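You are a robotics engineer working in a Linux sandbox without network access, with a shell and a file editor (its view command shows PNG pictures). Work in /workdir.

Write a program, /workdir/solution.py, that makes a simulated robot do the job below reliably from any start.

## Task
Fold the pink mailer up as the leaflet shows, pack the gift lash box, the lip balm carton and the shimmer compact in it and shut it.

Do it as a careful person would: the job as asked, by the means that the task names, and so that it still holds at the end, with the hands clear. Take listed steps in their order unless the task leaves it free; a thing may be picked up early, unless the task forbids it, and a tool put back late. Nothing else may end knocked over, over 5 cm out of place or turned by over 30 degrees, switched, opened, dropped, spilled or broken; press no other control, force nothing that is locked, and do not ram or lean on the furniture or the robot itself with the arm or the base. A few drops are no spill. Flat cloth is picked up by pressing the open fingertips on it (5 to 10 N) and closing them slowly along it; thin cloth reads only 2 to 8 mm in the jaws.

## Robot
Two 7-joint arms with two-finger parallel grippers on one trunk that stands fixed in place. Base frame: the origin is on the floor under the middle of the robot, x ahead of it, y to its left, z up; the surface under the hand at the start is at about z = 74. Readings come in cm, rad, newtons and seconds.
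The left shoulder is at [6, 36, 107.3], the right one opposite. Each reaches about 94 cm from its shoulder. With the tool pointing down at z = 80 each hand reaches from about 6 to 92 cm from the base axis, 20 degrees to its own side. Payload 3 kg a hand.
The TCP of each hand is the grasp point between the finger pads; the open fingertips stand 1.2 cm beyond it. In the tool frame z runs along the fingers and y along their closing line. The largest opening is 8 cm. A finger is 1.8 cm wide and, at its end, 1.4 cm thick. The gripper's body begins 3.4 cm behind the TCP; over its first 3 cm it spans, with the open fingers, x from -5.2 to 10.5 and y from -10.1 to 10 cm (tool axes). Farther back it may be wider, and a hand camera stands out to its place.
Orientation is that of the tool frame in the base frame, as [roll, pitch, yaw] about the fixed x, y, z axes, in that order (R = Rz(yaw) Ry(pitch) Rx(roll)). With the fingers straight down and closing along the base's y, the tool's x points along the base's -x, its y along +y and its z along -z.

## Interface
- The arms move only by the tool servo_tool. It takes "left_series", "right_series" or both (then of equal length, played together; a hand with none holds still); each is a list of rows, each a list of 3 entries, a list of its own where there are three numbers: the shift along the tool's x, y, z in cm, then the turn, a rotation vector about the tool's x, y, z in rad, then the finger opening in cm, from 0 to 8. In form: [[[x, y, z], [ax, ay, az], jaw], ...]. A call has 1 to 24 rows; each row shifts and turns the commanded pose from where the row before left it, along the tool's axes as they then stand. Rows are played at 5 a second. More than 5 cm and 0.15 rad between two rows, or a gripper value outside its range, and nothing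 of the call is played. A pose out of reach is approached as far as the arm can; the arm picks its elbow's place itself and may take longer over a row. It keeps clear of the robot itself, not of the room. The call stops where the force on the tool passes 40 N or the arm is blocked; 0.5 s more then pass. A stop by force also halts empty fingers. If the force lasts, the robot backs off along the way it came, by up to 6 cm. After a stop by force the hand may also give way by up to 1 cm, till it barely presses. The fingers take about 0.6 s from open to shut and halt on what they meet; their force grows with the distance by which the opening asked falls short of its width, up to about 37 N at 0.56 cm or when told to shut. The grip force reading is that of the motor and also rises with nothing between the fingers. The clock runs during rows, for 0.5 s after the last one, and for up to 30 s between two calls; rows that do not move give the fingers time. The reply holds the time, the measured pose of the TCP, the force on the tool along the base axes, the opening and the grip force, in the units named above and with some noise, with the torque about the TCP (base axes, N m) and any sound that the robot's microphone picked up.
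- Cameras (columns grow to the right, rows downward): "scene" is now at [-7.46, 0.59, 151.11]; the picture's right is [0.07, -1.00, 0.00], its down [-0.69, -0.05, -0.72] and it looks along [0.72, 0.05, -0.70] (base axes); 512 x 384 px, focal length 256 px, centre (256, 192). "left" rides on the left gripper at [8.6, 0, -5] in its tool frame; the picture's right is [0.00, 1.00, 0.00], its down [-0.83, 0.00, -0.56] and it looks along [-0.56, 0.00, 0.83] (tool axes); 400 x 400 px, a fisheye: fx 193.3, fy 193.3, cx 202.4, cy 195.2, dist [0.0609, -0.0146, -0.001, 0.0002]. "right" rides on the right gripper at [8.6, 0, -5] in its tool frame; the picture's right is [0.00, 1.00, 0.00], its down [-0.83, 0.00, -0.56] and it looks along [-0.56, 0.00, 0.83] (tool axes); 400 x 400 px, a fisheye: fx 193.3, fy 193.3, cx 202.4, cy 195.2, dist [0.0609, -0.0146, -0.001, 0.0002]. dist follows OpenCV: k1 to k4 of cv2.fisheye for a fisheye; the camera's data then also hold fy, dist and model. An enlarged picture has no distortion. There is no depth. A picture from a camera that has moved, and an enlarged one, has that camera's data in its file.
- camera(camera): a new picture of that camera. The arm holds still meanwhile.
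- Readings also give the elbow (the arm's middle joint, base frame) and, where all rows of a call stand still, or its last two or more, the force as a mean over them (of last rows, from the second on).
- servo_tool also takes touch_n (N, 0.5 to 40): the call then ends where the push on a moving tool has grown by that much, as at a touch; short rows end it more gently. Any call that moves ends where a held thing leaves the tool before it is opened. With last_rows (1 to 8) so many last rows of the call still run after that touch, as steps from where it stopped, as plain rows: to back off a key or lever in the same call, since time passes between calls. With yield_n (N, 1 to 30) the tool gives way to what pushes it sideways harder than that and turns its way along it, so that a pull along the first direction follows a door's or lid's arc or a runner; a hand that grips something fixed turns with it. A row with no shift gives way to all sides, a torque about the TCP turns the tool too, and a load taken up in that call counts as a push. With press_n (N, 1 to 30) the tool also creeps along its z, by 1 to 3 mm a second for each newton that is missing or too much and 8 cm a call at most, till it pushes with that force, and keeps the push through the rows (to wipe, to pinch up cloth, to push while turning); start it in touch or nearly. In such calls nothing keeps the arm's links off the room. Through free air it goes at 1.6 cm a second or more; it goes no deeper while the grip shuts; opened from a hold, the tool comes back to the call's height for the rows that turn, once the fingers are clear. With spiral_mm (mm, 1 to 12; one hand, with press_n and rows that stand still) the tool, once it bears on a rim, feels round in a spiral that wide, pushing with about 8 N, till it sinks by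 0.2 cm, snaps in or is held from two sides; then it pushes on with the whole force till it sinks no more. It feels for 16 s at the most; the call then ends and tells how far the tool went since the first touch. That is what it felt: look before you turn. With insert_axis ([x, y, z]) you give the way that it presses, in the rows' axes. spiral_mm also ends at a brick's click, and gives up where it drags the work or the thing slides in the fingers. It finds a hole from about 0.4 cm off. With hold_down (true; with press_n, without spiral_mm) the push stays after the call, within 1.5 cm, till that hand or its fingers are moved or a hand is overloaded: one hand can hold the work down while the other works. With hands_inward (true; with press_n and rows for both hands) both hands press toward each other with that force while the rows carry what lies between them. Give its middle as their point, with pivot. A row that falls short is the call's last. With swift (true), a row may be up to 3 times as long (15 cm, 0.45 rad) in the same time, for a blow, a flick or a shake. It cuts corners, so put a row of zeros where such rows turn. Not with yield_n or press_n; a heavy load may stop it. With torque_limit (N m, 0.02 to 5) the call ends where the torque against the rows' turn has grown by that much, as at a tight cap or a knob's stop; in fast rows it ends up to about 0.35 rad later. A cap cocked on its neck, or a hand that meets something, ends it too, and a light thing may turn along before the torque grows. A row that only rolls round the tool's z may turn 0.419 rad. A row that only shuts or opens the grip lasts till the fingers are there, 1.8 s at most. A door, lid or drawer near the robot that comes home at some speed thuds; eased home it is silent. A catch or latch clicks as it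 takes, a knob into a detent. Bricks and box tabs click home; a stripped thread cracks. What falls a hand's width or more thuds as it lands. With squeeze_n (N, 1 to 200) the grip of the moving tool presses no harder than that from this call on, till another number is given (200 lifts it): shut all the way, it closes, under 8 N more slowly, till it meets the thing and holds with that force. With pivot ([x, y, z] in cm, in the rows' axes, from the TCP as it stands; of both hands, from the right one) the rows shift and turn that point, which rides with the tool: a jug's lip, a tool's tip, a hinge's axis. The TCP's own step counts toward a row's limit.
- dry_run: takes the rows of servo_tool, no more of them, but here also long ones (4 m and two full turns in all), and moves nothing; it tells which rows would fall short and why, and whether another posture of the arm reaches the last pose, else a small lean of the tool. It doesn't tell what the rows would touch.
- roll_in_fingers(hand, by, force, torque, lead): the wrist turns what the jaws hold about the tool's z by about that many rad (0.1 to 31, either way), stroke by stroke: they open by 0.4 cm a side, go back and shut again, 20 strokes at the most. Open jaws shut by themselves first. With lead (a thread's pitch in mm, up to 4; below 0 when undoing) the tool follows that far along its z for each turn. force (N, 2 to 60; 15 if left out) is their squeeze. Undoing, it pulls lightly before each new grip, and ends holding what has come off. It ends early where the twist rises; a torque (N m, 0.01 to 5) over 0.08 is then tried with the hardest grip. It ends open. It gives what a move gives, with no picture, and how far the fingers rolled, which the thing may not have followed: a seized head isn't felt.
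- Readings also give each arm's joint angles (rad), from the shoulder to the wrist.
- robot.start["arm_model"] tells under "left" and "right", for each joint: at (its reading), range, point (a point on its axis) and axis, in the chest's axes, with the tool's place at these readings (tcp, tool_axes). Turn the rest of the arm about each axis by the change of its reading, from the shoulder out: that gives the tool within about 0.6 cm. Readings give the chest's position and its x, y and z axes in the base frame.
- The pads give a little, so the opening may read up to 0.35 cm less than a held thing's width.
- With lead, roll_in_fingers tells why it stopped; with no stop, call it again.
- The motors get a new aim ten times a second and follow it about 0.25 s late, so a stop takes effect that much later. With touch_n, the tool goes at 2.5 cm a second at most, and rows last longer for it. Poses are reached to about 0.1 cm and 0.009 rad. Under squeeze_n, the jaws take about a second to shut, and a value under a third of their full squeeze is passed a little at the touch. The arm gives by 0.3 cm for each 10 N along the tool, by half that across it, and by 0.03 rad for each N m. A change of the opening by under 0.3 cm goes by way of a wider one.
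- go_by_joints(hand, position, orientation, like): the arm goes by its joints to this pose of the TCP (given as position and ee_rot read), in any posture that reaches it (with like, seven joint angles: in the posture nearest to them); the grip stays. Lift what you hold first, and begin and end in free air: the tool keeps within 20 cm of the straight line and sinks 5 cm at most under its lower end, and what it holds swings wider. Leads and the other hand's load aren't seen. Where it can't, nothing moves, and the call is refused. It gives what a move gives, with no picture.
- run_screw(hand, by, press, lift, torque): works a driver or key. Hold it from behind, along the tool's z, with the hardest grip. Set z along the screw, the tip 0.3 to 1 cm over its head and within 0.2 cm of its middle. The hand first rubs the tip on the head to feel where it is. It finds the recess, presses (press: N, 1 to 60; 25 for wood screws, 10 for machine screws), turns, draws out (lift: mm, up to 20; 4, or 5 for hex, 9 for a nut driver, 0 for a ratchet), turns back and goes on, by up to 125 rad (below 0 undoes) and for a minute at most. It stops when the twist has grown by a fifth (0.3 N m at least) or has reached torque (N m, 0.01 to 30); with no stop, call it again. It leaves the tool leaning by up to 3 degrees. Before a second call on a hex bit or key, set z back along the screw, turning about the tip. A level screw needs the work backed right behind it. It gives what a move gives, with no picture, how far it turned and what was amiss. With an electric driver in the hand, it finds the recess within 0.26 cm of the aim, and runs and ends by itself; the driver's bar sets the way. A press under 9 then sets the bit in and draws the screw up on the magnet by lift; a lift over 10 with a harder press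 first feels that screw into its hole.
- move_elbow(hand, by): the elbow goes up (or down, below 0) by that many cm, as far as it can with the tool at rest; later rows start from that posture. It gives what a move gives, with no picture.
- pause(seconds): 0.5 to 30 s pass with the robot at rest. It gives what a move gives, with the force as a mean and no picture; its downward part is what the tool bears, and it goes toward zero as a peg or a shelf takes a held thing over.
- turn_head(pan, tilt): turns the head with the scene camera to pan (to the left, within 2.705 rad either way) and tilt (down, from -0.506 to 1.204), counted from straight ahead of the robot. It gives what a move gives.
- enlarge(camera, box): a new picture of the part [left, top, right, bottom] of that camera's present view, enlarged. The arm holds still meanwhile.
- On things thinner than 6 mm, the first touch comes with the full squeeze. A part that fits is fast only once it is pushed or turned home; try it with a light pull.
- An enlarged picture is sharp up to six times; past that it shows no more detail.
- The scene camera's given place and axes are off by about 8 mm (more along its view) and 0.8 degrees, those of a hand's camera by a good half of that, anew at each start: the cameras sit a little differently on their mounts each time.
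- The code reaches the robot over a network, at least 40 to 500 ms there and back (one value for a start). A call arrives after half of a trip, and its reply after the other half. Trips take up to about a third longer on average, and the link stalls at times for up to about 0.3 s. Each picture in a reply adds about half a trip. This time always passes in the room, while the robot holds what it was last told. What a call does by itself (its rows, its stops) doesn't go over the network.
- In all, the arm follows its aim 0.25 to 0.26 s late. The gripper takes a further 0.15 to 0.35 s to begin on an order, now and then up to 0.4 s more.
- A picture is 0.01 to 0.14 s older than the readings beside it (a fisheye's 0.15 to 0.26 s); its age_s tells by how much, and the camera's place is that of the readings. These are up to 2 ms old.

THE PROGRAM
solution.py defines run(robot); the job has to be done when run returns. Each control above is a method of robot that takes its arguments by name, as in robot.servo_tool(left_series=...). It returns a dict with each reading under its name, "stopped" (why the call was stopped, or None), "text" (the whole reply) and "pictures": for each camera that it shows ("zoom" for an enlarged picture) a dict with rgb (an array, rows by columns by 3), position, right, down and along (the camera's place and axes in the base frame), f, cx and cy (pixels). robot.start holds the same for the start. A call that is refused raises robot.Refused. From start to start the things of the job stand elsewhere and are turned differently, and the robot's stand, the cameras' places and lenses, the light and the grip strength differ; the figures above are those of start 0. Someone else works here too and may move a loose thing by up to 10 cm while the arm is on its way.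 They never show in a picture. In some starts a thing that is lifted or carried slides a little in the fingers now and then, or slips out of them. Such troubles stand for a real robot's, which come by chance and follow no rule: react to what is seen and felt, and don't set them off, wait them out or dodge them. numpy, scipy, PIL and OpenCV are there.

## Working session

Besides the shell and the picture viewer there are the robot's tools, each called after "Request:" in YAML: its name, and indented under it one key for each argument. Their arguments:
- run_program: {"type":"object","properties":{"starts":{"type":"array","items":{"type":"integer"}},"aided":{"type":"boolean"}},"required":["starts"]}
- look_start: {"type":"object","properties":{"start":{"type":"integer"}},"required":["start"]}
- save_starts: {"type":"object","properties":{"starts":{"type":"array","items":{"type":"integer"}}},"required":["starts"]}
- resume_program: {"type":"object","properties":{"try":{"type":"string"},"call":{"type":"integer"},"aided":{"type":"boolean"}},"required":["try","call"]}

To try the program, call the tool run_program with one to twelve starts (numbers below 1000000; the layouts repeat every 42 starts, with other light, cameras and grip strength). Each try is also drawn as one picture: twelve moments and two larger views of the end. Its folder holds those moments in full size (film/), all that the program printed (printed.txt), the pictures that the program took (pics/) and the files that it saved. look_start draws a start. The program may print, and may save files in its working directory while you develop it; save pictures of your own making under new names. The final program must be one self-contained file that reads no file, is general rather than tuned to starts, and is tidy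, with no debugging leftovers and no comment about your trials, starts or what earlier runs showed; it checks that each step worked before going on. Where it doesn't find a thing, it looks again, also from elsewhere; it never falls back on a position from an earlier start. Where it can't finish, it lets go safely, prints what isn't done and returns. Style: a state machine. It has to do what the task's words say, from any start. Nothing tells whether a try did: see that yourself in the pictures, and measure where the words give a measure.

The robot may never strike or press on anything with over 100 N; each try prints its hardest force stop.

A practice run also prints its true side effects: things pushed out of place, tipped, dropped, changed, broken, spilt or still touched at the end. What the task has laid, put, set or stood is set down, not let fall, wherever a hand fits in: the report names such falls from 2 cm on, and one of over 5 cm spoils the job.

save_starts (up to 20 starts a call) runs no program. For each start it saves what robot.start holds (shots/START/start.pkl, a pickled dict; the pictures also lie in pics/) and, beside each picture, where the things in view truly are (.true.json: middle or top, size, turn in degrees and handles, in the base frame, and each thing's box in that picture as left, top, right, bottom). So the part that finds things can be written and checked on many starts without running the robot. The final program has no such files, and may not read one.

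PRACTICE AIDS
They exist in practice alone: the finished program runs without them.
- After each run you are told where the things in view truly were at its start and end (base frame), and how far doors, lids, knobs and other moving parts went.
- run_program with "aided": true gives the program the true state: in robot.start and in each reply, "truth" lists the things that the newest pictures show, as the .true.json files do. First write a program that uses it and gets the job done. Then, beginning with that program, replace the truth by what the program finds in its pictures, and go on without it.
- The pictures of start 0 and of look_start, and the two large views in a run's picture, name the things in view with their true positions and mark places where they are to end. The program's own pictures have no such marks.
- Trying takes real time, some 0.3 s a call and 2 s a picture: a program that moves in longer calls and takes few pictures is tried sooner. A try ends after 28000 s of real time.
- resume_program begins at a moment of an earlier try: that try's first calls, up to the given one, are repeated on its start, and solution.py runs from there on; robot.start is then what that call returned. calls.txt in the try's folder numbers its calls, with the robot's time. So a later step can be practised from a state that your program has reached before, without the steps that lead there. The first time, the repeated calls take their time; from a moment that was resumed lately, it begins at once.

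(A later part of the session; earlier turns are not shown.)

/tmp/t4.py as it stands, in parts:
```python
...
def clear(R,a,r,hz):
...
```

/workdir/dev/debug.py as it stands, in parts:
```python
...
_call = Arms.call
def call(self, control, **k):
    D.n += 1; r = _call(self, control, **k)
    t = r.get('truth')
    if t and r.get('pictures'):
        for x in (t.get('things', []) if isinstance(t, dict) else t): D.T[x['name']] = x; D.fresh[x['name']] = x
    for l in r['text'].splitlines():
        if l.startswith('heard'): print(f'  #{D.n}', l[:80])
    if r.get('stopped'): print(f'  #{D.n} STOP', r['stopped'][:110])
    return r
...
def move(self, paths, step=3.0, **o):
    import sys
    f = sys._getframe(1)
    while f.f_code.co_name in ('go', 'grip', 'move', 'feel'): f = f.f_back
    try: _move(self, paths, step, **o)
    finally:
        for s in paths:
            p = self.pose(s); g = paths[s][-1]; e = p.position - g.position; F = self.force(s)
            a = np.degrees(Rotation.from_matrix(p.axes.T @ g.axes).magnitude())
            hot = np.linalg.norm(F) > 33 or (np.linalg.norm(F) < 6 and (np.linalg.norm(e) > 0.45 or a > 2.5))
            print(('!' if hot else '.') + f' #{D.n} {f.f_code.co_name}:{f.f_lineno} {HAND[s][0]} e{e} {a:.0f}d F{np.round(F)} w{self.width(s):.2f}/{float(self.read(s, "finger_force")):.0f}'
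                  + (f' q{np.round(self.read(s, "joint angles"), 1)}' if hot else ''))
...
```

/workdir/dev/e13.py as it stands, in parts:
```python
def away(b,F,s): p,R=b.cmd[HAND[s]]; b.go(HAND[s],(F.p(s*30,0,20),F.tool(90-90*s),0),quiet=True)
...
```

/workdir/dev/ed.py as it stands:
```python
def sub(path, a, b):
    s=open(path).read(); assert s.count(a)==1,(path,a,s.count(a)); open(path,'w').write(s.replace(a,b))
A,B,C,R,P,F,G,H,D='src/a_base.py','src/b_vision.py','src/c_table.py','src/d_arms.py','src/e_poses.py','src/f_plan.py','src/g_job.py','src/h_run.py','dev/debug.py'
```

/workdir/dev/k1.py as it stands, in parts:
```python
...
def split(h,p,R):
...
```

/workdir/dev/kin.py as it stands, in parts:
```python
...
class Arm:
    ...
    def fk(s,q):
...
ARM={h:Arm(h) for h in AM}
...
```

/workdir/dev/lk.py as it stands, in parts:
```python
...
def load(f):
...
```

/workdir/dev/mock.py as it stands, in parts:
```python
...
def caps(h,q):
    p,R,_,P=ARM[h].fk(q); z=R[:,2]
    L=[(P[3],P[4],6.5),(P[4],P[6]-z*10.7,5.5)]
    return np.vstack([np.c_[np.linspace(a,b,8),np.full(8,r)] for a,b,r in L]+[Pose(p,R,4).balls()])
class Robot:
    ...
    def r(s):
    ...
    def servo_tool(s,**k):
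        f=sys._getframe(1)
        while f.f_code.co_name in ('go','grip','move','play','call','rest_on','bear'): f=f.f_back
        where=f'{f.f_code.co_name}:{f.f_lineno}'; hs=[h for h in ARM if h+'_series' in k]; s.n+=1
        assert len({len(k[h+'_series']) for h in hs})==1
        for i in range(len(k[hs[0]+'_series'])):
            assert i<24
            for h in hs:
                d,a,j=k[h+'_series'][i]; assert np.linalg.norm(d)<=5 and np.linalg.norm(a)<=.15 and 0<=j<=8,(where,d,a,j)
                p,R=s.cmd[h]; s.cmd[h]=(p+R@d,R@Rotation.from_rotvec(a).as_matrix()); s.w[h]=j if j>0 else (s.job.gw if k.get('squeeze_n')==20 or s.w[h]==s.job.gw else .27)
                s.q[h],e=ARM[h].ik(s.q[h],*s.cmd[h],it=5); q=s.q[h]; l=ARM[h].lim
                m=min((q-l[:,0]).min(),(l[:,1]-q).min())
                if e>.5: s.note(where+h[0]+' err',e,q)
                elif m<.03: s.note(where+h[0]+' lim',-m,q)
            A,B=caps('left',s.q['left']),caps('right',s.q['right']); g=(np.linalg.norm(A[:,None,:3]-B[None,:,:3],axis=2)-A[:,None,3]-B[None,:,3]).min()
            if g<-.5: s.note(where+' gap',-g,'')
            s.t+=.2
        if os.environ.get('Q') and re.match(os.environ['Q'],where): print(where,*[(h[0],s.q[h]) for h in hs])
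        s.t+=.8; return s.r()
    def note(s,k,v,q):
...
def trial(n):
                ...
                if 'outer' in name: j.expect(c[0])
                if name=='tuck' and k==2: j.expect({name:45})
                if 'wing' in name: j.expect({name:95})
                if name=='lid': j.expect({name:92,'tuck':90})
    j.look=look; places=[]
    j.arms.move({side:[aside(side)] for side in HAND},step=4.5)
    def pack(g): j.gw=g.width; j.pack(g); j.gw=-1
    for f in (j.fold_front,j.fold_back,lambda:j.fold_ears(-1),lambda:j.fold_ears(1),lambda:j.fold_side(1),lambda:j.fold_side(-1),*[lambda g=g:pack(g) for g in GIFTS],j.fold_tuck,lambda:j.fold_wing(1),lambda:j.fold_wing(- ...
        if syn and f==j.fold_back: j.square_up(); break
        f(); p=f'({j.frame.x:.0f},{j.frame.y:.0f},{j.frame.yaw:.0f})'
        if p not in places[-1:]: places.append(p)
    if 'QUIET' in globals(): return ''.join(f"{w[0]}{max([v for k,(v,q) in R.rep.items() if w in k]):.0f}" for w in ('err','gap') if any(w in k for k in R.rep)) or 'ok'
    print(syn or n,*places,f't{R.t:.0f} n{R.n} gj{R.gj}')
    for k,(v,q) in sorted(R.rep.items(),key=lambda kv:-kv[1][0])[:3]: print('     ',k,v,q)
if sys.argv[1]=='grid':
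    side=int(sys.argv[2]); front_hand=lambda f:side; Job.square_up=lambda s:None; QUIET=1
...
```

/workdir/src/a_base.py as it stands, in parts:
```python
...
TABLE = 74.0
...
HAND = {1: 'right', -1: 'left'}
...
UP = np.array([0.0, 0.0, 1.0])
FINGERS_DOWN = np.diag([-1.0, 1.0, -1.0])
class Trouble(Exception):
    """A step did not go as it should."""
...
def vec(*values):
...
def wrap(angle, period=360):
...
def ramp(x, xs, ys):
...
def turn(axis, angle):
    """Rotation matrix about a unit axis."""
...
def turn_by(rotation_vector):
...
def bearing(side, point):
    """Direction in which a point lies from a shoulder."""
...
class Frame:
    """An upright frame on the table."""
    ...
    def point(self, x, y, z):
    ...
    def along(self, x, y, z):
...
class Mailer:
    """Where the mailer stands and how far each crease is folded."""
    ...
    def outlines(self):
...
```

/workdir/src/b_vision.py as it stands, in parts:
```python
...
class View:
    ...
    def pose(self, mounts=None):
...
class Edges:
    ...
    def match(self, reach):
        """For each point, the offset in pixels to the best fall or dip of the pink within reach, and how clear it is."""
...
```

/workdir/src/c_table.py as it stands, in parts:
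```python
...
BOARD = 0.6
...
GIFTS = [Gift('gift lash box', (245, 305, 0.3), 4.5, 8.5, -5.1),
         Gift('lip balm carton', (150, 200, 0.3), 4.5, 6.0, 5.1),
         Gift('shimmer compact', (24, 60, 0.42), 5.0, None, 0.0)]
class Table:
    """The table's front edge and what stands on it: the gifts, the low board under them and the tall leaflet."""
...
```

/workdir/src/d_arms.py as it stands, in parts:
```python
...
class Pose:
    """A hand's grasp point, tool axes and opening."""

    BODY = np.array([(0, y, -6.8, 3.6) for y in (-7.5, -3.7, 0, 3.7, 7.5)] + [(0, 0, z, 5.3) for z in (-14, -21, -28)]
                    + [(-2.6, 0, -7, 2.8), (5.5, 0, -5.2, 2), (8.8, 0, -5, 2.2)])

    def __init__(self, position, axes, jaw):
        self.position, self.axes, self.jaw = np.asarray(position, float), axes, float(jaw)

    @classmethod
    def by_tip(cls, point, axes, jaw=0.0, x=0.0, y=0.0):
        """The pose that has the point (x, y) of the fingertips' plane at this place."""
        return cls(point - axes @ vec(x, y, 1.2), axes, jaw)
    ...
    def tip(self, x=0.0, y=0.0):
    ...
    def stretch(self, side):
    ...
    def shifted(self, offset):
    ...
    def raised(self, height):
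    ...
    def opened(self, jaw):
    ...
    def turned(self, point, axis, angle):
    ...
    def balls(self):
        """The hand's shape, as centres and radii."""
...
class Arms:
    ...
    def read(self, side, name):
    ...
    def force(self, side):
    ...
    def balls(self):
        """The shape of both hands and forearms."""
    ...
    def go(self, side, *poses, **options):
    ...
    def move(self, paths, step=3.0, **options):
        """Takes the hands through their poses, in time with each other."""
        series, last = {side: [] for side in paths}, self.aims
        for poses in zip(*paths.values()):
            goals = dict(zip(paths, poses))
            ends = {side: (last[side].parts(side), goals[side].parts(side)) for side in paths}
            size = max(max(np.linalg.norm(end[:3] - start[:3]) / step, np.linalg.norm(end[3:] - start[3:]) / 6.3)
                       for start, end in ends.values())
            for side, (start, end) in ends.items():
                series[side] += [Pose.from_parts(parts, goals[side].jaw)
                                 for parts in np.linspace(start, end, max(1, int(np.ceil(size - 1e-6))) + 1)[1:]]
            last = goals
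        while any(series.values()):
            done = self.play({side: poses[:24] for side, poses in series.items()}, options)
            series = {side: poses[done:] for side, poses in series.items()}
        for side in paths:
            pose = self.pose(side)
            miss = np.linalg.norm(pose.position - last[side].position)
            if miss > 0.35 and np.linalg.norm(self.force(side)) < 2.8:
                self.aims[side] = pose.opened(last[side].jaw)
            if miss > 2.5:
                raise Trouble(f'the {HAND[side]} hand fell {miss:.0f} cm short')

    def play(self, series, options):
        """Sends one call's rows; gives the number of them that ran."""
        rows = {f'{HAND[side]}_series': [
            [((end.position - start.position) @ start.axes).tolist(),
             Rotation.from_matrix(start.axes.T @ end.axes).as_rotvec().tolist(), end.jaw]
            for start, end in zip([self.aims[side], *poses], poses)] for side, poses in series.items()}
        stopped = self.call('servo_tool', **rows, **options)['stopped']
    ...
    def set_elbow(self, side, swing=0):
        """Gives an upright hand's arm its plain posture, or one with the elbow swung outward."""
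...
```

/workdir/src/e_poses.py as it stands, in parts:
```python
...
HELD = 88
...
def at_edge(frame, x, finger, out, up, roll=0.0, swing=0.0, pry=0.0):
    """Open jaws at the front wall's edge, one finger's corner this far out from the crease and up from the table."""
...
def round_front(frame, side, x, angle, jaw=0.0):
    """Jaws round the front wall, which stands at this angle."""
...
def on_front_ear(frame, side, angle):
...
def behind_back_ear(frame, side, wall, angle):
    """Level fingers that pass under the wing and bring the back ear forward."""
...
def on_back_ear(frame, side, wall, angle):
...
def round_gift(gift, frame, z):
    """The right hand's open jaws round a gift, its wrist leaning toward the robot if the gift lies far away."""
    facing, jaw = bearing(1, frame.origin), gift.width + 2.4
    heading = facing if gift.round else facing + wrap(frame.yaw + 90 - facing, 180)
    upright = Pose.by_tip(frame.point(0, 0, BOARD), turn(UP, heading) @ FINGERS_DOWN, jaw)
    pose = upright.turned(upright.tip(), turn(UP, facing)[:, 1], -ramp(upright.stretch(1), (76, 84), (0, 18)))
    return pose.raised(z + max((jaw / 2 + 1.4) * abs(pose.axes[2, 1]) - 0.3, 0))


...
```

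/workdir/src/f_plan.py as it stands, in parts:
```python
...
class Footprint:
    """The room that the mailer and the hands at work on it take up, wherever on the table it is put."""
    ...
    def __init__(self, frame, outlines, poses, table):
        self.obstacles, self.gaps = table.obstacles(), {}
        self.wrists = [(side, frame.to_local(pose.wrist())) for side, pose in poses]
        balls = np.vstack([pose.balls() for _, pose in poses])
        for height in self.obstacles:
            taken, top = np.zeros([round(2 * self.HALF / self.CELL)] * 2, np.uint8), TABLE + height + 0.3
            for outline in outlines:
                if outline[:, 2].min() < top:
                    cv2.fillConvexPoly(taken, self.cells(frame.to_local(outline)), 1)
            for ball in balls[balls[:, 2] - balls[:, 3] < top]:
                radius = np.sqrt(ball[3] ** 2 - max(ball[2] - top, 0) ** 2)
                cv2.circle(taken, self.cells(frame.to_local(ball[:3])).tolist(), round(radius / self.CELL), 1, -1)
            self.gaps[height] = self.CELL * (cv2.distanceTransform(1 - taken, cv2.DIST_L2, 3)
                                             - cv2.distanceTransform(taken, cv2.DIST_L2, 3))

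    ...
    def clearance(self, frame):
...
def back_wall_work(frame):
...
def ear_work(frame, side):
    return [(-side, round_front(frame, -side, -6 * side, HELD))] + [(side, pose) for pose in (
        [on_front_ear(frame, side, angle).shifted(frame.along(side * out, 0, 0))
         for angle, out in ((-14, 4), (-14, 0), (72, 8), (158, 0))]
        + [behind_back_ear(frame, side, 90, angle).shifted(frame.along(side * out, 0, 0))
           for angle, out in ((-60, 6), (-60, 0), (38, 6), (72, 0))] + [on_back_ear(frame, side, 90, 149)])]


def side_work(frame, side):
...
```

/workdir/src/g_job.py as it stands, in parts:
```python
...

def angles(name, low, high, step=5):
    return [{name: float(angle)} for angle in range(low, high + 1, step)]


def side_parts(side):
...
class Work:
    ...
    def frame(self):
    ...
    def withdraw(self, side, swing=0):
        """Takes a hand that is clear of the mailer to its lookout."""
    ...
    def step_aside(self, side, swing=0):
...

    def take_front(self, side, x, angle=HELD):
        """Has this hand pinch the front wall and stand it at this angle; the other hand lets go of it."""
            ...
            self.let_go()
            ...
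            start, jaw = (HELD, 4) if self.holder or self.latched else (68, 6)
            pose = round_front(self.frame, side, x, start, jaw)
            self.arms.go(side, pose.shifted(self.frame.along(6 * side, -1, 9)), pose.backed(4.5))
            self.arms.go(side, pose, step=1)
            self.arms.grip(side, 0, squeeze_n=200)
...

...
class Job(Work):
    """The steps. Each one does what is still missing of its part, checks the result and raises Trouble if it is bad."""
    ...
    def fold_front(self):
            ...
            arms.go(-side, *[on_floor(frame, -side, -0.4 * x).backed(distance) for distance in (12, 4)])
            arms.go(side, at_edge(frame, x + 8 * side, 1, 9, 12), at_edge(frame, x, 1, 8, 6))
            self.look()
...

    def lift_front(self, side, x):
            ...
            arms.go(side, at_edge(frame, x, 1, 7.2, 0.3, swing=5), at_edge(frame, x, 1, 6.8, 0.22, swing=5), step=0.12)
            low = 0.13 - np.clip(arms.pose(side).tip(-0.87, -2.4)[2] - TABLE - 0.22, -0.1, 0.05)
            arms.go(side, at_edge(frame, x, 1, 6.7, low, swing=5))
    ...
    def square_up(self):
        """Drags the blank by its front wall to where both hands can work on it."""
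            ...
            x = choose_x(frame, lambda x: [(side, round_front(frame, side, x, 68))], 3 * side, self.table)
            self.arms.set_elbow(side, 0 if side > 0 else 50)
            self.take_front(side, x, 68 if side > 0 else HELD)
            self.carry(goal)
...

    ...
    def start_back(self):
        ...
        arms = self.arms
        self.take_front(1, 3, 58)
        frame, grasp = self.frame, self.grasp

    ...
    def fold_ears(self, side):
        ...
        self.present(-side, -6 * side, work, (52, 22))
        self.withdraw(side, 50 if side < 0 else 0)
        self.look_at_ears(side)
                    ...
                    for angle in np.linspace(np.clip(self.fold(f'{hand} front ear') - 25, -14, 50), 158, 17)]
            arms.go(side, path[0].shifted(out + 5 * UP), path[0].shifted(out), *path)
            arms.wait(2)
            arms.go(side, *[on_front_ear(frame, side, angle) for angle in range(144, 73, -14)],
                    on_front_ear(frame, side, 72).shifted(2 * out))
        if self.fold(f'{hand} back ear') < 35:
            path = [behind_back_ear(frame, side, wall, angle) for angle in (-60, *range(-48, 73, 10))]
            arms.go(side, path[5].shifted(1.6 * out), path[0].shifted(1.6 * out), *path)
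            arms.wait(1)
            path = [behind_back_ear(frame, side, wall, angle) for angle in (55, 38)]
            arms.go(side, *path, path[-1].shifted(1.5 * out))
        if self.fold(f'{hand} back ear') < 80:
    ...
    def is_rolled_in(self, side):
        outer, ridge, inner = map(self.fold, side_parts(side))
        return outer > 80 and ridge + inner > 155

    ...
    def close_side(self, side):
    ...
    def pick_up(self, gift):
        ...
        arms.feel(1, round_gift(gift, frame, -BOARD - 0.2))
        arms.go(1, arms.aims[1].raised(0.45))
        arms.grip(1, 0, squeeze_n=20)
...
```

```bash
cd /workdir; python3 - <<'EOF'
import re,glob,numpy as np
np.set_printoptions(precision=2,suppress=True)
out=[]
for f in glob.glob('runs/05[56]_*/printed.txt'):
    L=[]
    for l in open(f):
        m=re.match(r'[.!] #(\d+) (\S+) ([lr]) e\[(.*?)\] (\d+)d F\[(.*?)\]',l)
        if m: L.append((int(m[1]),m[2],m[3],np.array(m[4].split(),float),np.array(m[6].split(),float)))
    for i,(n,w,h,e,F) in enumerate(L):
        if np.linalg.norm(e)>0.42 and np.linalg.norm(e)<1.5 and np.linalg.norm(F)<2.8 and 'pick_up' not in w:
            nx=[x for x in L[i+1:] if x[2]==h][:3]
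            if len(nx)==3 and all(np.linalg.norm(x[4])<3 for x in nx) and 'aside' not in w and 'withdraw' not in w:
                u=e/np.linalg.norm(e); out.append((np.linalg.norm(e),w,nx[0][0]-n,[round(float(x[3]@u),2) for x in nx]))
for o in sorted(out,key=lambda o:o[0]): print(f'{o[0]:.2f}',*o[1:])
EOF
grep -rhi "commanded" runs/0[0-4]*/printed.txt | cut -c1-260 | sed 's/[0-9.]\+/N/g' | sort | uniq -c | sort -rn | head -8
```

```text
0.42 survey:1237 2 [0.05, -0.03, 0.01]
0.42 pack:1452 1 [-0.06, -0.07, -0.11]
0.43 let_go:1172 1 [-0.41, 0.18, -0.2]
0.44 fold_back:1353 2 [-0.22, -0.42, 0.03]
0.45 free_hands:1214 1 [-0.47, -0.11, -0.03]
0.45 survey:1237 2 [-0.36, -0.06, -0.05]
0.45 survey:1228 5 [0.01, 0.01, 0.01]
0.46 lift_front:1306 1 [-0.23, -0.1, 0.01]
0.47 fold_front:1257 7 [0.0, -0.11, -0.16]
0.49 survey:1237 7 [0.06, 0.33, 0.36]
0.49 survey:1237 7 [0.01, 0.08, 0.1]
0.50 stand_front:1114 9 [-0.01, -0.11, -0.15]
0.50 survey:1188 4 [-0.15, -0.25, -0.35]
0.50 lift_front:1281 1 [-0.01, 0.29, -0.55]
0.51 let_go:1172 1 [-0.31, 0.02, 0.17]
0.52 fold_front:1257 7 [-0.05, -0.1, -0.09]
0.56 play:723 10 [-0.0, -0.05, 0.01]
0.58 let_go:1174 1 [-0.22, -0.04, 0.0]
0.83 fold_front:1257 7 [-0.11, -0.23, -0.25]
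0.94 let_go:1125 1 [-0.19, 0.0, -0.04]
0.95 latch:1500 1 [0.08, -0.17, -0.1]
1.02 let_go:1125 1 [0.24, 0.04, 0.26]
1.13 free_hands:1161 1 [0.05, 0.01, -0.1]
1.23 let_go:1125 1 [-0.17, 0.2, -0.1]
      5 stopped in row N (right hand): the force on the tool passed its limit at N N (the readings are from after the stop); the commanded pose is now the measured one
      1 stopped in row N (right hand): the held thing left the tool; the commanded pose is now the measured one
      1 stopped in row N (left hand): the force on the tool passed its limit at N N (the readings are from after the stop); the commanded pose is now the measured one
      1 stopped in row N (left hand): the force on the tool changed by as much as was asked; the commanded pose now lies on the row's line, as far along as the tool got [ N -N  N]
      1 [ -N -N   N] [N, -N, -N] stopped in row N (left hand): the force on the tool changed by as much as was asked; the commanded pose now lies on the row's line, as far along as the tool got [-N, -N, N]
      1 #N t=N right err [ N -N  N] Ndeg F [N, -N, -N] w N stopped in row N (right hand): the force on the tool changed by as much as was asked; the commanded pose now lies on the row's line, as far along as the tool got 
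      1 #N t=N left err [-N  N    N] Ndeg F [N, -N, N] w N stopped in row N (left hand): the force on the tool changed by as much as was asked; the commanded pose now lies on the row's line, as far along as the tool got 
```

```bash
cd /workdir; python3 - <<'EOF'
exec(open('dev/ed.py').read())
sub('dev/mock.py',"""    L=[(P[3],P[4],6.5),(P[4],P[6]-z*10.7,5.5)]
    return np.vstack([np.c_[np.linspace(a,b,8),np.full(8,r)] for a,b,r in L]+[Pose(p,R,4).balls()])""",
"""    J=ARM[h].fk(q)[2]; a6=J[3:,5]*(1 if h=='right' else -1); f=J[3:,4]*(1 if h=='right' else -1); W=P[4]
    L=[(P[3],W-20*f,6),(W-20*f+3*a6,W-8*f+9.5*a6,3.8),(W+8.3*a6,W-1*a6,4.8),(W,P[6]-z*10.7,4.8)]
    return np.vstack([np.c_[np.linspace(a,b,5),np.full(5,r)] for a,b,r in L]+[Pose(p,R,4).balls()])""")
sub('dev/mock.py',"""g=(np.linalg.norm(A[:,None,:3]-B[None,:,:3],axis=2)-A[:,None,3]-B[None,:,3]).min()
            if g<-.5: s.note(where+' gap',-g,'')""","""G=(np.linalg.norm(A[:,None,:3]-B[None,:,:3],axis=2)-A[:,None,3]-B[None,:,3]); g=G[20:,20:].min(); G[20:,20:]=99
            if g<-.5: s.note(where+' handgap',-g,'')
            if G.min()<4: s.note(where+' gap',4-G.min(),f"gap {G.min():.1f} {np.array(np.unravel_index(G.argmin(),G.shape))//5} L{s.q['left']} R{s.q['right']}")""")
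sub('dev/mock.py',"[:3]: print('     ',k,v,q)","[:int(os.environ.get('N',3))]: print('     ',k,v,q)")
EOF
time (for n in 13 4; do N=12 python3 dev/mock.py $n 2>&1 | cut -c1-200 & done; wait)
```

```text
13 (53,20,20) (46,25,-90) (52,26,-90) (52,33,-90) (52,15,-90) t953 n303 gj18
      roll_in:411 gap 6.7 gap -2.7 [2 5] L[ 0.4  0.4 -0.1  2.5  0.4  0.3 -0.1] R[ 0.7  0.6  0.1  2.  -0.2  0.5 -0.5]
      latch:418 gap 6.7 gap -2.7 [2 5] L[ 0.6  0.4 -0.2  2.5  0.3  0.3  0. ] R[ 0.7  0.6  0.1  2.  -0.2  0.5 -0.5]
      latch:446 gap 6.1 gap -2.1 [2 5] L[ 0.5  0.4 -0.2  2.5  0.3  0.3 -0. ] R[ 0.7  0.6  0.1  2.  -0.2  0.5 -0.5]
      latch:437 gap 6.0 gap -2.0 [2 5] L[ 0.5  0.4 -0.2  2.5  0.3  0.3 -0. ] R[ 0.7  0.6  0.1  2.  -0.2  0.5 -0.5]
      press:433 gap 6.0 gap -2.0 [2 5] L[ 0.5  0.4 -0.2  2.5  0.4  0.3 -0. ] R[ 0.7  0.6  0.1  2.  -0.2  0.5 -0.5]
      latch:442 gap 6.0 gap -2.0 [2 5] L[ 0.5  0.4 -0.2  2.5  0.3  0.3 -0. ] R[ 0.7  0.6  0.1  2.  -0.2  0.5 -0.5]
      latch:443 gap 6.0 gap -2.0 [2 5] L[ 0.5  0.4 -0.2  2.5  0.3  0.3 -0. ] R[ 0.7  0.6  0.1  2.  -0.2  0.5 -0.5]
      latch:447 gap 6.0 gap -2.0 [2 5] L[ 0.5  0.4 -0.2  2.5  0.3  0.3 -0. ] R[ 0.7  0.6  0.1  2.  -0.2  0.5 -0.5]
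      latch:449 gap 6.0 gap -2.0 [2 5] L[ 0.5  0.4 -0.2  2.5  0.3  0.3 -0. ] R[ 0.7  0.6  0.1  2.  -0.2  0.5 -0.5]
      let_go:111 gap 4.8 gap -0.8 [2 5] L[-0.3  0.1  0.3  2.8 -0.   0.3 -1.6] R[ 0.9  1.   0.2  1.3 -0.2  0.8 -0.4]
      take_front:86 gap 4.7 gap -0.7 [2 2] L[-0.2  0.3  0.1  2.7 -0.2  0.1 -1.5] R[ 0.9  1.   0.2  1.3 -0.2  0.9 -0.4]
      take_front:87 gap 4.7 gap -0.7 [2 2] L[-0.2  0.3  0.1  2.7 -0.2  0.1 -1.5] R[ 0.9  1.   0.2  1.3 -0.2  0.8 -0.4]
4 (49,5,-26) (46,24,-90) (52,22,-90) t920 n294 gj16
      latch:418 gap 7.3 gap -3.3 [2 5] L[ 0.3  0.4 -0.1  2.5  0.2  0.3 -0. ] R[ 0.8  0.7  0.1  1.8 -0.2  0.6 -0.5]
      roll_in:411 gap 7.2 gap -3.2 [2 5] L[ 0.2  0.4 -0.   2.5  0.3  0.3 -0.2] R[ 0.8  0.7  0.1  1.8 -0.2  0.6 -0.5]
      latch:442 gap 6.6 gap -2.6 [2 5] L[ 0.3  0.4 -0.1  2.5  0.2  0.2 -0.1] R[ 0.8  0.7  0.1  1.8 -0.2  0.6 -0.5]
      latch:443 gap 6.6 gap -2.6 [2 5] L[ 0.3  0.4 -0.1  2.5  0.2  0.2 -0.1] R[ 0.8  0.7  0.1  1.8 -0.2  0.6 -0.5]
      latch:446 gap 6.6 gap -2.6 [2 5] L[ 0.3  0.4 -0.1  2.5  0.2  0.2 -0.1] R[ 0.8  0.7  0.1  1.8 -0.2  0.6 -0.5]
      latch:447 gap 6.6 gap -2.6 [2 5] L[ 0.3  0.4 -0.1  2.5  0.2  0.2 -0.1] R[ 0.8  0.7  0.1  1.8 -0.2  0.6 -0.5]
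      latch:449 gap 6.6 gap -2.6 [2 5] L[ 0.3  0.4 -0.1  2.5  0.2  0.2 -0.1] R[ 0.8  0.7  0.1  1.8 -0.2  0.6 -0.5]
      latch:437 gap 6.5 gap -2.5 [2 5] L[ 0.3  0.4 -0.1  2.5  0.2  0.2 -0.1] R[ 0.8  0.7  0.1  1.8 -0.2  0.6 -0.5]
      press:433 gap 6.5 gap -2.5 [2 5] L[ 0.3  0.4 -0.1  2.5  0.2  0.2 -0.1] R[ 0.8  0.7  0.1  1.8 -0.2  0.6 -0.5]
      stand_front:100 gap 5.7 gap -1.7 [2 5] L[ 0.3  0.2 -0.2  2.6  0.1  0.4  0. ] R[ 0.8  0.7  0.1  1.8 -0.2  0.6 -0.5]
      let_go:111 gap 4.0 gap 0.0 [2 2] L[ 0.   0.2  0.2  2.7 -0.1  0.2 -1.3] R[ 0.8  0.7  0.1  1.8 -0.2  0.6 -0.5]
      take_front:86 gap 3.8 gap 0.2 [2 2] L[ 0.1  0.3  0.1  2.7 -0.2  0.1 -1.2] R[ 0.8  0.7  0.1  1.8 -0.2  0.6 -0.5]
real	0m38.827s
user	1m15.553s
sys	0m0.355s
```

```bash
cd /workdir; python3 - <<'EOF'
exec(open('dev/ed.py').read())
# elbow swings as named constants
sub(G,"""            pose = round_front(self.frame, side, x, start, jaw)
            self.arms.go(side, pose.shifted""","""            pose = round_front(self.frame, side, x, start, jaw)
            self.withdraw(side, HOLDING_SWING[side] if swing is None else swing)
            self.arms.go(side, pose.shifted""")
sub(G,"def take_front(self, side, x, angle=HELD):","def take_front(self, side, x, angle=HELD, swing=None):")
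sub(G,"""            self.arms.set_elbow(side, 0 if side > 0 else 50)
            self.take_front(side, x, 68 if side > 0 else HELD)""","""            self.take_front(side, x, *((68, 0) if side > 0 else (HELD, 50)))""")
sub(G,"self.take_front(1, 3, 58)","self.take_front(1, 3, 58, 0)")
sub(G,"""def angles(name""","""HOLDING_SWING = {1: 35, -1: 35}


def angles(name""")
sub(G,"""        outer, ridge, inner = map(self.fold, side_parts(side))
        if outer < 20 and""","""        self.withdraw(side, WORK_SWING[side])
        outer, ridge, inner = map(self.fold, side_parts(side))
        if outer < 20 and""")
sub(G,"HOLDING_SWING = {1: 35, -1: 35}\n","HOLDING_SWING = {1: 35, -1: 35}\nWORK_SWING = {1: 0, -1: 0}\n")
sub('dev/mock.py',"if sys.argv[1]=='grid':","""def sides(x,y,hs,ws):
    HOLDING_SWING.update({1:hs[0],-1:hs[1]}); WORK_SWING.update({1:ws[0],-1:ws[1]}); global choose_place
    choose_place=lambda m,*a: m.frame
    R=Robot(pickle.load(open('shots/2/start.pkl','rb'))); j=Job(R); R.job=j; j.gw=-1; j.unpacked=[]; j.arms.bear=lambda *a:None; j.arms.force=lambda side: j.frame.along(0,-8,20)
    j.mailer=Mailer(Frame(x,y,-90),{'front':53,'back':86}); j.look=lambda *a,**k:None; it=iter([0,99,0,99,99,99]); j.look_at_ears=lambda s: next(it)
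    for s in HAND: j.step_aside(s)
    out=f'{x},{y} h{hs} w{ws}:'
    for name,f in (('eL',lambda:j.fold_ears(-1)),('eR',lambda:j.fold_ears(1)),('sR',lambda:j.close_side(1)),('sL',lambda:j.close_side(-1))):
        R.rep.clear(); f(); g=[(v,k) for k,(v,q) in R.rep.items() if ' gap' in k]; e=[(v,k) for k,(v,q) in R.rep.items() if 'err' in k or 'lim' in k]
        out+=f' | {name} '+(f'{4-max(g)[0]:.1f} {max(g)[1][:-4]}' if g else '>4')+(f' {max(e)}' if e else '')
    print(out.replace('np.float64',''),flush=True)
if sys.argv[1]=='sides':
    for a in sys.argv[2:]: v=list(map(int,a.split(','))); sides(v[0],v[1],v[2:4],v[4:6])
elif sys.argv[1]=='grid':""")
sub('dev/mock.py',"[Pose(p,R,4).balls()])","[np.delete(Pose(p,R,4).balls(),[6,7],0),[[*(p-20.7*z),4.6],[*(p-28*z),4.2]]])")
EOF
(python3 dev/mock.py sides 52,22,0,0,0,0 52,22,35,35,0,0 52,22,50,50,0,0 52,22,0,0,30,30 52,22,35,35,25,25 & python3 dev/mock.py sides 52,33,0,0,0,0 52,33,35,35,0,0 52,33,35,35,25,25 52,15,35,35,25,25  52,15,0,0,0,0 ; wait) 2>&1 | cut -c1-230 | sort
```

```text
52,15 h[0, 0] w[0, 0]: | eL >4 | eR 2.0 let_go:116 | sR 1.4 latch:423 | sL -1.9 latch:423
52,15 h[35, 35] w[25, 25]: | eL >4 ((8.3), 'take_front:90r err') | eR 2.0 let_go:116 ((-0.0), 'let_go:116r lim') | sR -0.3 latch:423 | sL -6.0 latch:423 ((8.6), 'take_front:90r err')
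52,22 h[0, 0] w[0, 0]: | eL >4 | eR 2.0 let_go:116 | sR -0.1 latch:423 | sL -2.8 latch:423
52,22 h[0, 0] w[30, 30]: | eL >4 | eR 2.0 let_go:116 | sR -1.3 press:438 | sL -6.7 press:438
52,22 h[35, 35] w[0, 0]: | eL >4 | eR 1.9 take_front:90 | sR >4 | sL -3.4 latch:423
52,22 h[35, 35] w[25, 25]: | eL >4 | eR 1.9 take_front:90 | sR 1.5 latch:423 | sL -6.8 latch:423
52,22 h[50, 50] w[0, 0]: | eL >4 ((15.7), 'take_front:90r err') | eR >4 ((12.5), 'let_go:114r err') | sR >4 | sL >4 ((15.2), 'take_front:90r err')
52,33 h[0, 0] w[0, 0]: | eL >4 | eR -0.5 take_front:92 | sR -1.7 latch:423 | sL -4.4 latch:423
52,33 h[35, 35] w[0, 0]: | eL >4 | eR -0.4 take_front:90 | sR >4 | sL -4.9 latch:423
52,33 h[35, 35] w[25, 25]: | eL >4 | eR -0.4 take_front:90 | sR 3.3 latch:423 | sL -4.8 press:438
```

```bash
cd /workdir; python3 - <<'EOF'
exec(open('dev/ed.py').read())
sub(G,"HOLDING_SWING = {1: 35, -1: 35}\nWORK_SWING = {1: 0, -1: 0}\n","ELBOW_SWING = {1: 0, -1: 50}\n")
sub(G,"self.withdraw(side, HOLDING_SWING[side] if swing is None else swing)","self.withdraw(side, ELBOW_SWING[side])")
sub(G,"def take_front(self, side, x, angle=HELD, swing=None):","def take_front(self, side, x, angle=HELD):")
sub(G,"self.take_front(side, x, *((68, 0) if side > 0 else (HELD, 50)))","self.take_front(side, x, 68 if side > 0 else HELD)")
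sub(G,"self.take_front(1, 3, 58, 0)","self.take_front(1, 3, 58)")
sub(G,"        self.withdraw(side, WORK_SWING[side])\n","")
sub(G,"self.withdraw(side, 50 if side < 0 else 0)","self.withdraw(side, ELBOW_SWING[side])")
# ears: stay high while away from the mailer
sub(G,"arms.go(side, path[0].shifted(out + 5 * UP), path[0].shifted(out), *path)","arms.go(side, path[0].shifted(out + 5 * UP), path[0].shifted(0.5 * out + UP), *path)")
sub(G,"on_front_ear(frame, side, 72).shifted(2 * out))","on_front_ear(frame, side, 72).shifted(2 * out + 3 * UP))")
sub(G,"arms.go(side, path[5].shifted(1.6 * out), path[0].shifted(1.6 * out), *path)","arms.go(side, *[pose.shifted(1.6 * out + 3 * UP) for pose in (path[5], path[0])], path[0].raised(2), *path)")
sub(G,"arms.go(side, *path, path[-1].shifted(1.5 * out))","arms.go(side, *path, path[-1].shifted(1.5 * out + 3 * UP))")
sub(F,"""        [on_front_ear(frame, side, angle).shifted(frame.along(side * out, 0, 0))
         for angle, out in ((-14, 4), (-14, 0), (72, 8), (158, 0))]
        + [behind_back_ear(frame, side, 90, angle).shifted(frame.along(side * out, 0, 0))
           for angle, out in ((-60, 6), (-60, 0), (38, 6), (72, 0))] + [on_back_ear(frame, side, 90, 149)])]""",
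"""        [on_front_ear(frame, side, angle) for angle in (-14, 30, 72, 158)]
        + [behind_back_ear(frame, side, 80, angle) for angle in (-60, -30, 0, 38, 72)]
        + [behind_back_ear(frame, side, 90, -60).shifted(frame.along(6 * side, 0, 3)), on_back_ear(frame, side, 90, 149)])]""")
sub(R,"+ [(-2.6, 0, -7, 2.8), (5.5, 0, -5.2, 2), (8.8, 0, -5, 2.2)])","+ [(-3.6, 0, z, 2.1) for z in (-6.3, -9, -11.5)] + [(5.5, 0, -5.2, 2), (8.8, 0, -5, 2.2)])")
sub(F,"TABLE + height + 0.3","TABLE + height + 0.5")
# gifts
sub(P,'''    """The right hand's open jaws round a gift, its wrist leaning toward the robot if the gift lies far away."""
    facing, jaw = bearing(1, frame.origin), gift.width + 2.4
    heading = facing if gift.round else facing + wrap(frame.yaw + 90 - facing, 180)
    upright = Pose.by_tip(frame.point(0, 0, BOARD), turn(UP, heading) @ FINGERS_DOWN, jaw)
    pose = upright.turned(upright.tip(), turn(UP, facing)[:, 1], -ramp(upright.stretch(1), (76, 84), (0, 18)))
    return pose.raised(z + max((jaw / 2 + 1.4) * abs(pose.axes[2, 1]) - 0.3, 0))
''','''    """The right hand's open jaws round a gift, leaning no more than it takes to reach it and least across the jaws."""
    facing, jaw = bearing(1, frame.origin), gift.width + 2.4
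    upright = turn(UP, facing if gift.round else facing + wrap(frame.yaw + 90 - facing, 180)) @ FINGERS_DOWN
    pose = min((Pose.by_tip(frame.point(0, 0, BOARD), upright @ turn_by(vec(across, along, 0)), jaw)
                for across in range(-14, 15, 2) for along in range(-24, 25, 3)),
               key=lambda pose: max(pose.stretch(1) - 78.7, 0) + 4 * abs(pose.axes[2, 1]) + abs(pose.axes[2, 0]))
    return pose.raised(z + (jaw / 2 + 1.4) * abs(pose.axes[2, 1]))
''')
sub(G,"arms.go(1, arms.aims[1].raised(0.45))","arms.go(1, arms.aims[1].raised(max(0.1, 0.45 - 4 * abs(arms.aims[1].axes[2, 1]))))")
# aims stay true to the robot's
sub(R,"""        for side in paths:
            pose = self.pose(side)
            miss = np.linalg.norm(pose.position - last[side].position)
            if miss > 0.35 and np.linalg.norm(self.force(side)) < 2.8:
                self.aims[side] = pose.opened(last[side].jaw)
            if miss > 2.5:
                raise Trouble(f'the {HAND[side]} hand fell {miss:.0f} cm short')
""","""        for side in paths:
            if self.adrift(side, 0.35):
                self.play({side: [self.aims[side]] * 2}, {})
            miss = np.linalg.norm(self.pose(side).position - last[side].position)
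            if self.adrift(side, 0.35):
                self.aims[side] = self.pose(side).opened(last[side].jaw)
            if miss > 2.5:
                raise Trouble(f'the {HAND[side]} hand fell {miss:.0f} cm short')

    def adrift(self, side, distance):
        \"\"\"Whether the hand is this far from its aim though nothing pushes it.\"\"\"
        return (np.linalg.norm(self.pose(side).position - self.aims[side].position) > distance
                and np.linalg.norm(self.force(side)) < 2.8)
""")
sub(G,"low = 0.13 - np.clip(arms.pose(side).tip(-0.87, -2.4)[2] - TABLE - 0.22, -0.1, 0.05)","low = 0.13 - 0.8 * (arms.pose(side).tip(-0.87, -2.4)[2] - arms.aims[side].tip(-0.87, -2.4)[2])")
# debug: keep all readings, tell why a hand falls short
sub(D,"    D.n += 1; r = _call(self, control, **k)\n","""    D.n += 1; r = _call(self, control, **k)
    if 'left_position' in r:
        with open('joints.txt', 'a') as f: print(D.n, *[round(float(v), 3) for h in ('left', 'right') for n in ('joint angles', 'contact_force') for v in r[f'{h}_{n}']], file=f)
    D.text = r['text']
""")
sub(D,"            hot = np.linalg.norm(F) > 33","""            if np.linalg.norm(e) > 1.3 and np.linalg.norm(F) < 6 and 'touch_n' not in o: print('   text:', *[l[:200] for l in D.text.splitlines() if not l.startswith(('left_', 'right_', 'time', 'chest', 'head', 'truth'))][:4])
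            hot = np.linalg.norm(F) > 33""")
sub(D,"    if r.get('stopped'): print","    if r.get('stopped') and 'as much as was asked' not in r['stopped']: print")
sub(D,"(np.linalg.norm(e) > 0.45 or a > 2.5))","(np.linalg.norm(e) > 0.45 or a > 2.5) and 'touch_n' not in o)")
sub('dev/mock.py',"np.delete(Pose(p,R,4).balls(),[6,7],0)","np.delete(Pose(p,R,4).balls(),[6,7,10],0)")
sub('dev/mock.py',"HOLDING_SWING.update({1:hs[0],-1:hs[1]}); WORK_SWING.update({1:ws[0],-1:ws[1]}); global choose_place","global choose_place")
sub('dev/mock.py',"if syn and f==j.fold_back: j.square_up(); break","if (syn or os.environ.get('FRONT')) and f==j.fold_back: j.square_up(); break")
EOF
(FRONT=1 N=2 python3 dev/mock.py 0 1 2 3 4 5 6 7 8 9 10 11 12 13 14 & FRONT=1 N=2 python3 dev/mock.py 15 16 17 18 19 20 21 22 23 24 25 26 27 28 29 > /tmp/b.txt; wait; cat /tmp/b.txt) 2>&1 | cut -c1-150
```

```text
0 (69,25,-5) t110 n35 gj5
1 (56,10,-86) t96 n33 gj3
2 (54,25,-91) t97 n34 gj3
3 (53,16,-73) t97 n32 gj4
4 (49,5,-26) t101 n32 gj4
5 (44,10,-59) t95 n32 gj3
      lift_front:244 gap 1.6 gap 2.4 [1 7] L[ 1.   0.6 -0.6  2.3  1.3  1.  -2.8] R[ 0.6  0.5  0.2  2.3 -0.2  0.4  0.5]
      lift_front:246 gap 0.0 gap 4.0 [1 7] L[ 1.   0.6 -0.6  2.3  1.3  1.  -2.8] R[ 0.6  0.4  0.2  2.3 -0.3  0.4  0.6]
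6 (60,22,-53) t102 n32 gj5
7 (52,6,-105) t99 n32 gj5
      fold_front:203r lim -0.0 [ 2.9 -1.1 -2.2  1.9 -0.3  0.6 -1.6]
      fold_front:206r lim -0.0 [ 2.9 -1.1 -2.3  1.9 -0.3  0.6 -1.6]
8 (56,13,-14) t99 n33 gj3
9 (59,-0,-11) t105 n34 gj4
10 (54,12,-85) t96 n33 gj3
11 (64,21,-61) t102 n32 gj5
12 (53,27,-149) t110 n33 gj6
      lift_front:244 gap 2.1 gap 1.9 [2 1] L[ 0.1  0.3 -0.   2.6  0.   0.3 -1. ] R[ 1.   1.2 -0.4  1.1  1.2  1.  -2. ]
      lift_front:246 gap 1.8 gap 2.2 [2 1] L[ 0.   0.3  0.   2.6  0.1  0.3 -1.1] R[ 1.   1.2 -0.4  1.1  1.2  1.  -2. ]
13 (53,20,20) t109 n35 gj5
14 (56,10,-59) t98 n32 gj4
15 (52,14,-82) t95 n33 gj3
16 (40,17,-67) t95 n32 gj3
17 (41,29,-74) t99 n33 gj4
18 (49,9,-86) t96 n33 gj3
19 (60,14,-68) t92 n32 gj2
20 (59,1,-4) t105 n34 gj4
21 (45,14,-39) t100 n32 gj4
22 (59,16,-46) t96 n32 gj3
23 (64,1,-25) t104 n33 gj4
      lift_front:244 gap 2.6 gap 1.4 [1 7] L[ 0.7  1.  -0.5  1.5  1.2  1.2 -2.3] R[ 0.4  0.6  0.1  1.9 -0.1  0.6 -0.5]
      lift_front:246 gap 0.8 gap 3.2 [1 3] L[ 0.7  1.  -0.5  1.5  1.2  1.2 -2.3] R[ 0.4  0.6  0.1  2.  -0.1  0.5 -0.5]
24 (55,10,-55) t96 n32 gj3
25 (62,16,17) t107 n35 gj4
      fold_front:198r err 37.4 [ 0.8  1.7  0.4  0.1 -0.4  2.  -1.5]
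      lift_front:217r err 34.4 [ 0.8  1.7  0.4  0.1 -0.4  1.9 -1.5]
26 (55,11,28) t105 n35 gj3
27 (55,8,-87) t99 n33 gj4
      fold_front:197l err 0.8 [ 1.8 -0.1 -1.7  2.4  0.1  1.  -1.3]
28 (51,16,-84) t96 n33 gj3
29 (43,26,-84) t96 n34 gj3
```

```bash
cd /workdir; grep -B5 -A3 "STOP" runs/055_start12/printed.txt | cut -c1-170 | head -14; grep -n "" runs/055_start12/solution.py | sed -n '1255,1262p' | cut -c1-150
```

```text
. #29 bear:718 r e[0.26 0.07 0.94] 0d F[-1. -1. 15.] w8.00/0
. #30 bear:718 r e[0.32 0.13 1.13] 0d F[ 1.  3. 17.] w8.00/0
. #31 lift_front:1225 l e[-0.08  0.04  0.15] 0d F[-1.  0.  0.] w2.03/0
. #32 lift_front:1226 l e[-0.03  0.01  0.05] 0d F[ 0. -0. -0.] w2.03/0
. #33 lift_front:1228 l e[-0.11  0.07  0.09] 0d F[-0.  0.  0.] w2.03/0
  #34 STOP stopped in row 7 (right hand): the force on the tool passed its limit at 40 N (the readings are from after the
. #34 lift_front:1230 l e[-0.22  0.16  0.03] 0d F[-0.  1.  1.] w2.03/0
Could not fold up the front wall: a move was stopped (stopped in row 7 (right hand): the force on the tool passed its limit at 40 N (the readings are from after the stop)
== recover [] #34 t62
--
. #221 fold_side:1384 r e[-0.14  0.03  0.03] 0d F[-1.  0. -0.] w0.01/33
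. #224 fold_side:1385 r e[-0.06 -0.01  0.07] 0d F[-0.  2.  1.] w3.52/0
. #225 latch:1408 r e[-0.04 -0.08  0.07] 0d F[-1. -3.  1.] w0.90/25
. #226 latch:1427 r e[0.07 0.21 0.96] 0d F[-4. -2. 19.] w1.19/4
1255:        arms.go(side, at_edge(frame, x + 8 * side, -1, 9, 10))
1256:
1257:    def square_up(self):
1258:        """Drags the blank by its front wall to where both hands can work on it."""
1259:        if self.fold('back') > 20:
1260:            return
1261:        frame = self.frame
1262:        side = 1 if round_front(frame, 1, 6, 68).stretch(1) < STRETCH + 1 or frame.yaw > -60 else -1
```

```bash
cd /workdir; python3 - <<'EOF'
exec(open('dev/ed.py').read())
sub(G,"arms.go(side, at_edge(frame, x + 8 * side, 1, 9, 12), at_edge(frame, x, 1, 8, 6))","arms.go(side, at_edge(frame, x, 1, 9, 12).shifted(vec(-2, -8 * side, 0)), at_edge(frame, x, 1, 8, 6))")
sub(G,"arms.go(side, at_edge(frame, x + 8 * side, -1, 9, 10))","arms.go(side, at_edge(frame, x, -1, 9, 10).shifted(vec(-2, -8 * side, 0)))")
EOF
cat > dev/pl.py <<'EOF'
import glob,pickle,sys
for f in sorted(glob.glob('src/*.py')): exec(compile(open(f).read(),f,'exec'))
for d in sorted(glob.glob(sys.argv[1])):
    s=pickle.load(open(min(glob.glob(d+'/state*.pkl'),key=lambda f:int(f.split('state')[-1][:-4])),'rb'))
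    t=Table.__new__(Table); t.edge,t.low,t.tall=s['edge'],s['low'],s['tall']; t.gifts={GIFTS[i]:Frame(*f) for i,f in s['gifts'].items()}
    F=Frame(30,0,-90); out=d[5:]+f' edge {t.edge}'
    for name,folds,work,wish in (('back',{'front':55},back_wall_work(F),(47,24)),('eL',{'front':88,'back':88},ear_work(F,-1),(52,22)),('eR',{'front':88,'back':88},ear_work(F,1)+side_work(F,1),(52,22))):
        m=Mailer(F,folds); g=choose_place(m,work,wish,t); fp=Footprint(F,m.outlines(),work,t)
        out+=f' | {name} {g.x:.0f},{g.y:.0f},{g.yaw:.0f} c{fp.clearance(g):.1f} s{fp.stretch(g):.1f}'
    print(out)
    if len(sys.argv)>2:
        for i,w in enumerate(work): print('  ',i,[round(float(Footprint(F,[],[w],t).clearance(Frame(52,y,-90))),1) for y in (26,30)],end='')
        print()
EOF
python3 dev/pl.py 'runs/056_*'; python3 dev/pl.py 'runs/056_start13' v;  python3 dev/pl.py 'runs/056_start0' v; FRONT=1 N=2 python3 dev/mock.py 25 26 12 | cut -c1-150
```

```text
056_start0 edge 42.5 | back 52,24,-90 c5.3 s75.2 | eL 52,22,-90 c3.3 s67.1 | eR 52,27,-90 c2.5 s71.1
056_start10 edge 37.5 | back 47,24,-90 c11.5 s72.3 | eL 52,22,-90 c17.7 s67.1 | eR 52,22,-90 c6.2 s69.1
056_start11 edge 42.5 | back 52,24,-90 c14.3 s75.2 | eL 52,22,-90 c16.6 s67.1 | eR 52,22,-90 c11.2 s69.1
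056_start13 edge 27.5 | back 47,25,-90 c3.1 s73.1 | eL 52,26,-90 c2.6 s68.7 | eR 51,35,-90 c2.4 s75.8
056_start17 edge 27.5 | back 47,24,-90 c4.7 s72.3 | eL 52,22,-90 c3.3 s67.1 | eR 52,26,-90 c2.3 s70.7
056_start22 edge 37.5 | back 47,24,-90 c17.2 s72.3 | eL 52,22,-90 c21.0 s67.1 | eR 52,22,-90 c16.7 s69.1
056_start4 edge 27.5 | back 45,23,-90 c2.4 s70.4 | eL 52,22,-90 c7.0 s67.1 | eR 52,24,-90 c3.3 s69.8
056_start9 edge 28.0 | back 47,24,-90 c10.0 s72.3 | eL 52,22,-90 c9.8 s67.1 | eR 53,23,-90 c2.8 s70.3
056_start13 edge 27.5 | back 47,25,-90 c3.1 s73.1 | eL 52,26,-90 c2.6 s68.7 | eR 51,35,-90 c2.4 s75.8
   0 [28.4, 27.7]   1 [9.4, 13.3]   2 [8.2, 12.0]   3 [9.8, 13.6]   4 [14.5, 18.3]   5 [3.1, 6.9]   6 [1.2, 5.0]   7 [1.2, 4.9]   8 [2.6, 6.4]   9 [6.7, 10.5]   10 [13.3, 11.6]   11 [11.9, 15.8]   12 [28.4, 27.7]   13 [-1.8, -0.7]   14 [-0.7, 2.1]   15 [19.7, 23.5]   16 [0.7, 4.5]   17 [2.1, 5.9]   18 [30.1, 28.5]
056_start0 edge 42.5 | back 52,24,-90 c5.3 s75.2 | eL 52,22,-90 c3.3 s67.1 | eR 52,27,-90 c2.5 s71.1
   0 [38.2, 37.2]   1 [21.3, 23.0]   2 [18.3, 20.3]   3 [17.8, 20.3]   4 [21.2, 24.6]   5 [4.4, 8.0]   6 [3.4, 7.2]   7 [2.8, 6.6]   8 [5.3, 9.0]   9 [10.1, 13.9]   10 [28.6, 26.9]   11 [15.3, 19.1]   12 [38.2, 37.2]   13 [1.8, 4.6]   14 [5.1, 8.7]   15 [23.7, 27.5]   16 [9.2, 11.0]   17 [10.4, 12.3]   18 [45.5, 43.8]
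25 (62,16,17) t105 n34 gj4
26 (55,11,28) t103 n34 gj3
12 (53,27,-149) t110 n33 gj6
      lift_front:244 gap 2.6 gap 1.4 [2 1] L[ 0.2  0.3 -0.1  2.6  0.1  0.3 -1. ] R[ 1.   1.2 -0.4  1.1  1.2  1.  -2. ]
      lift_front:246 gap 2.3 gap 1.7 [2 1] L[ 0.1  0.3 -0.   2.6  0.2  0.3 -1.2] R[ 1.   1.2 -0.4  1.1  1.2  1.  -2. ]
```

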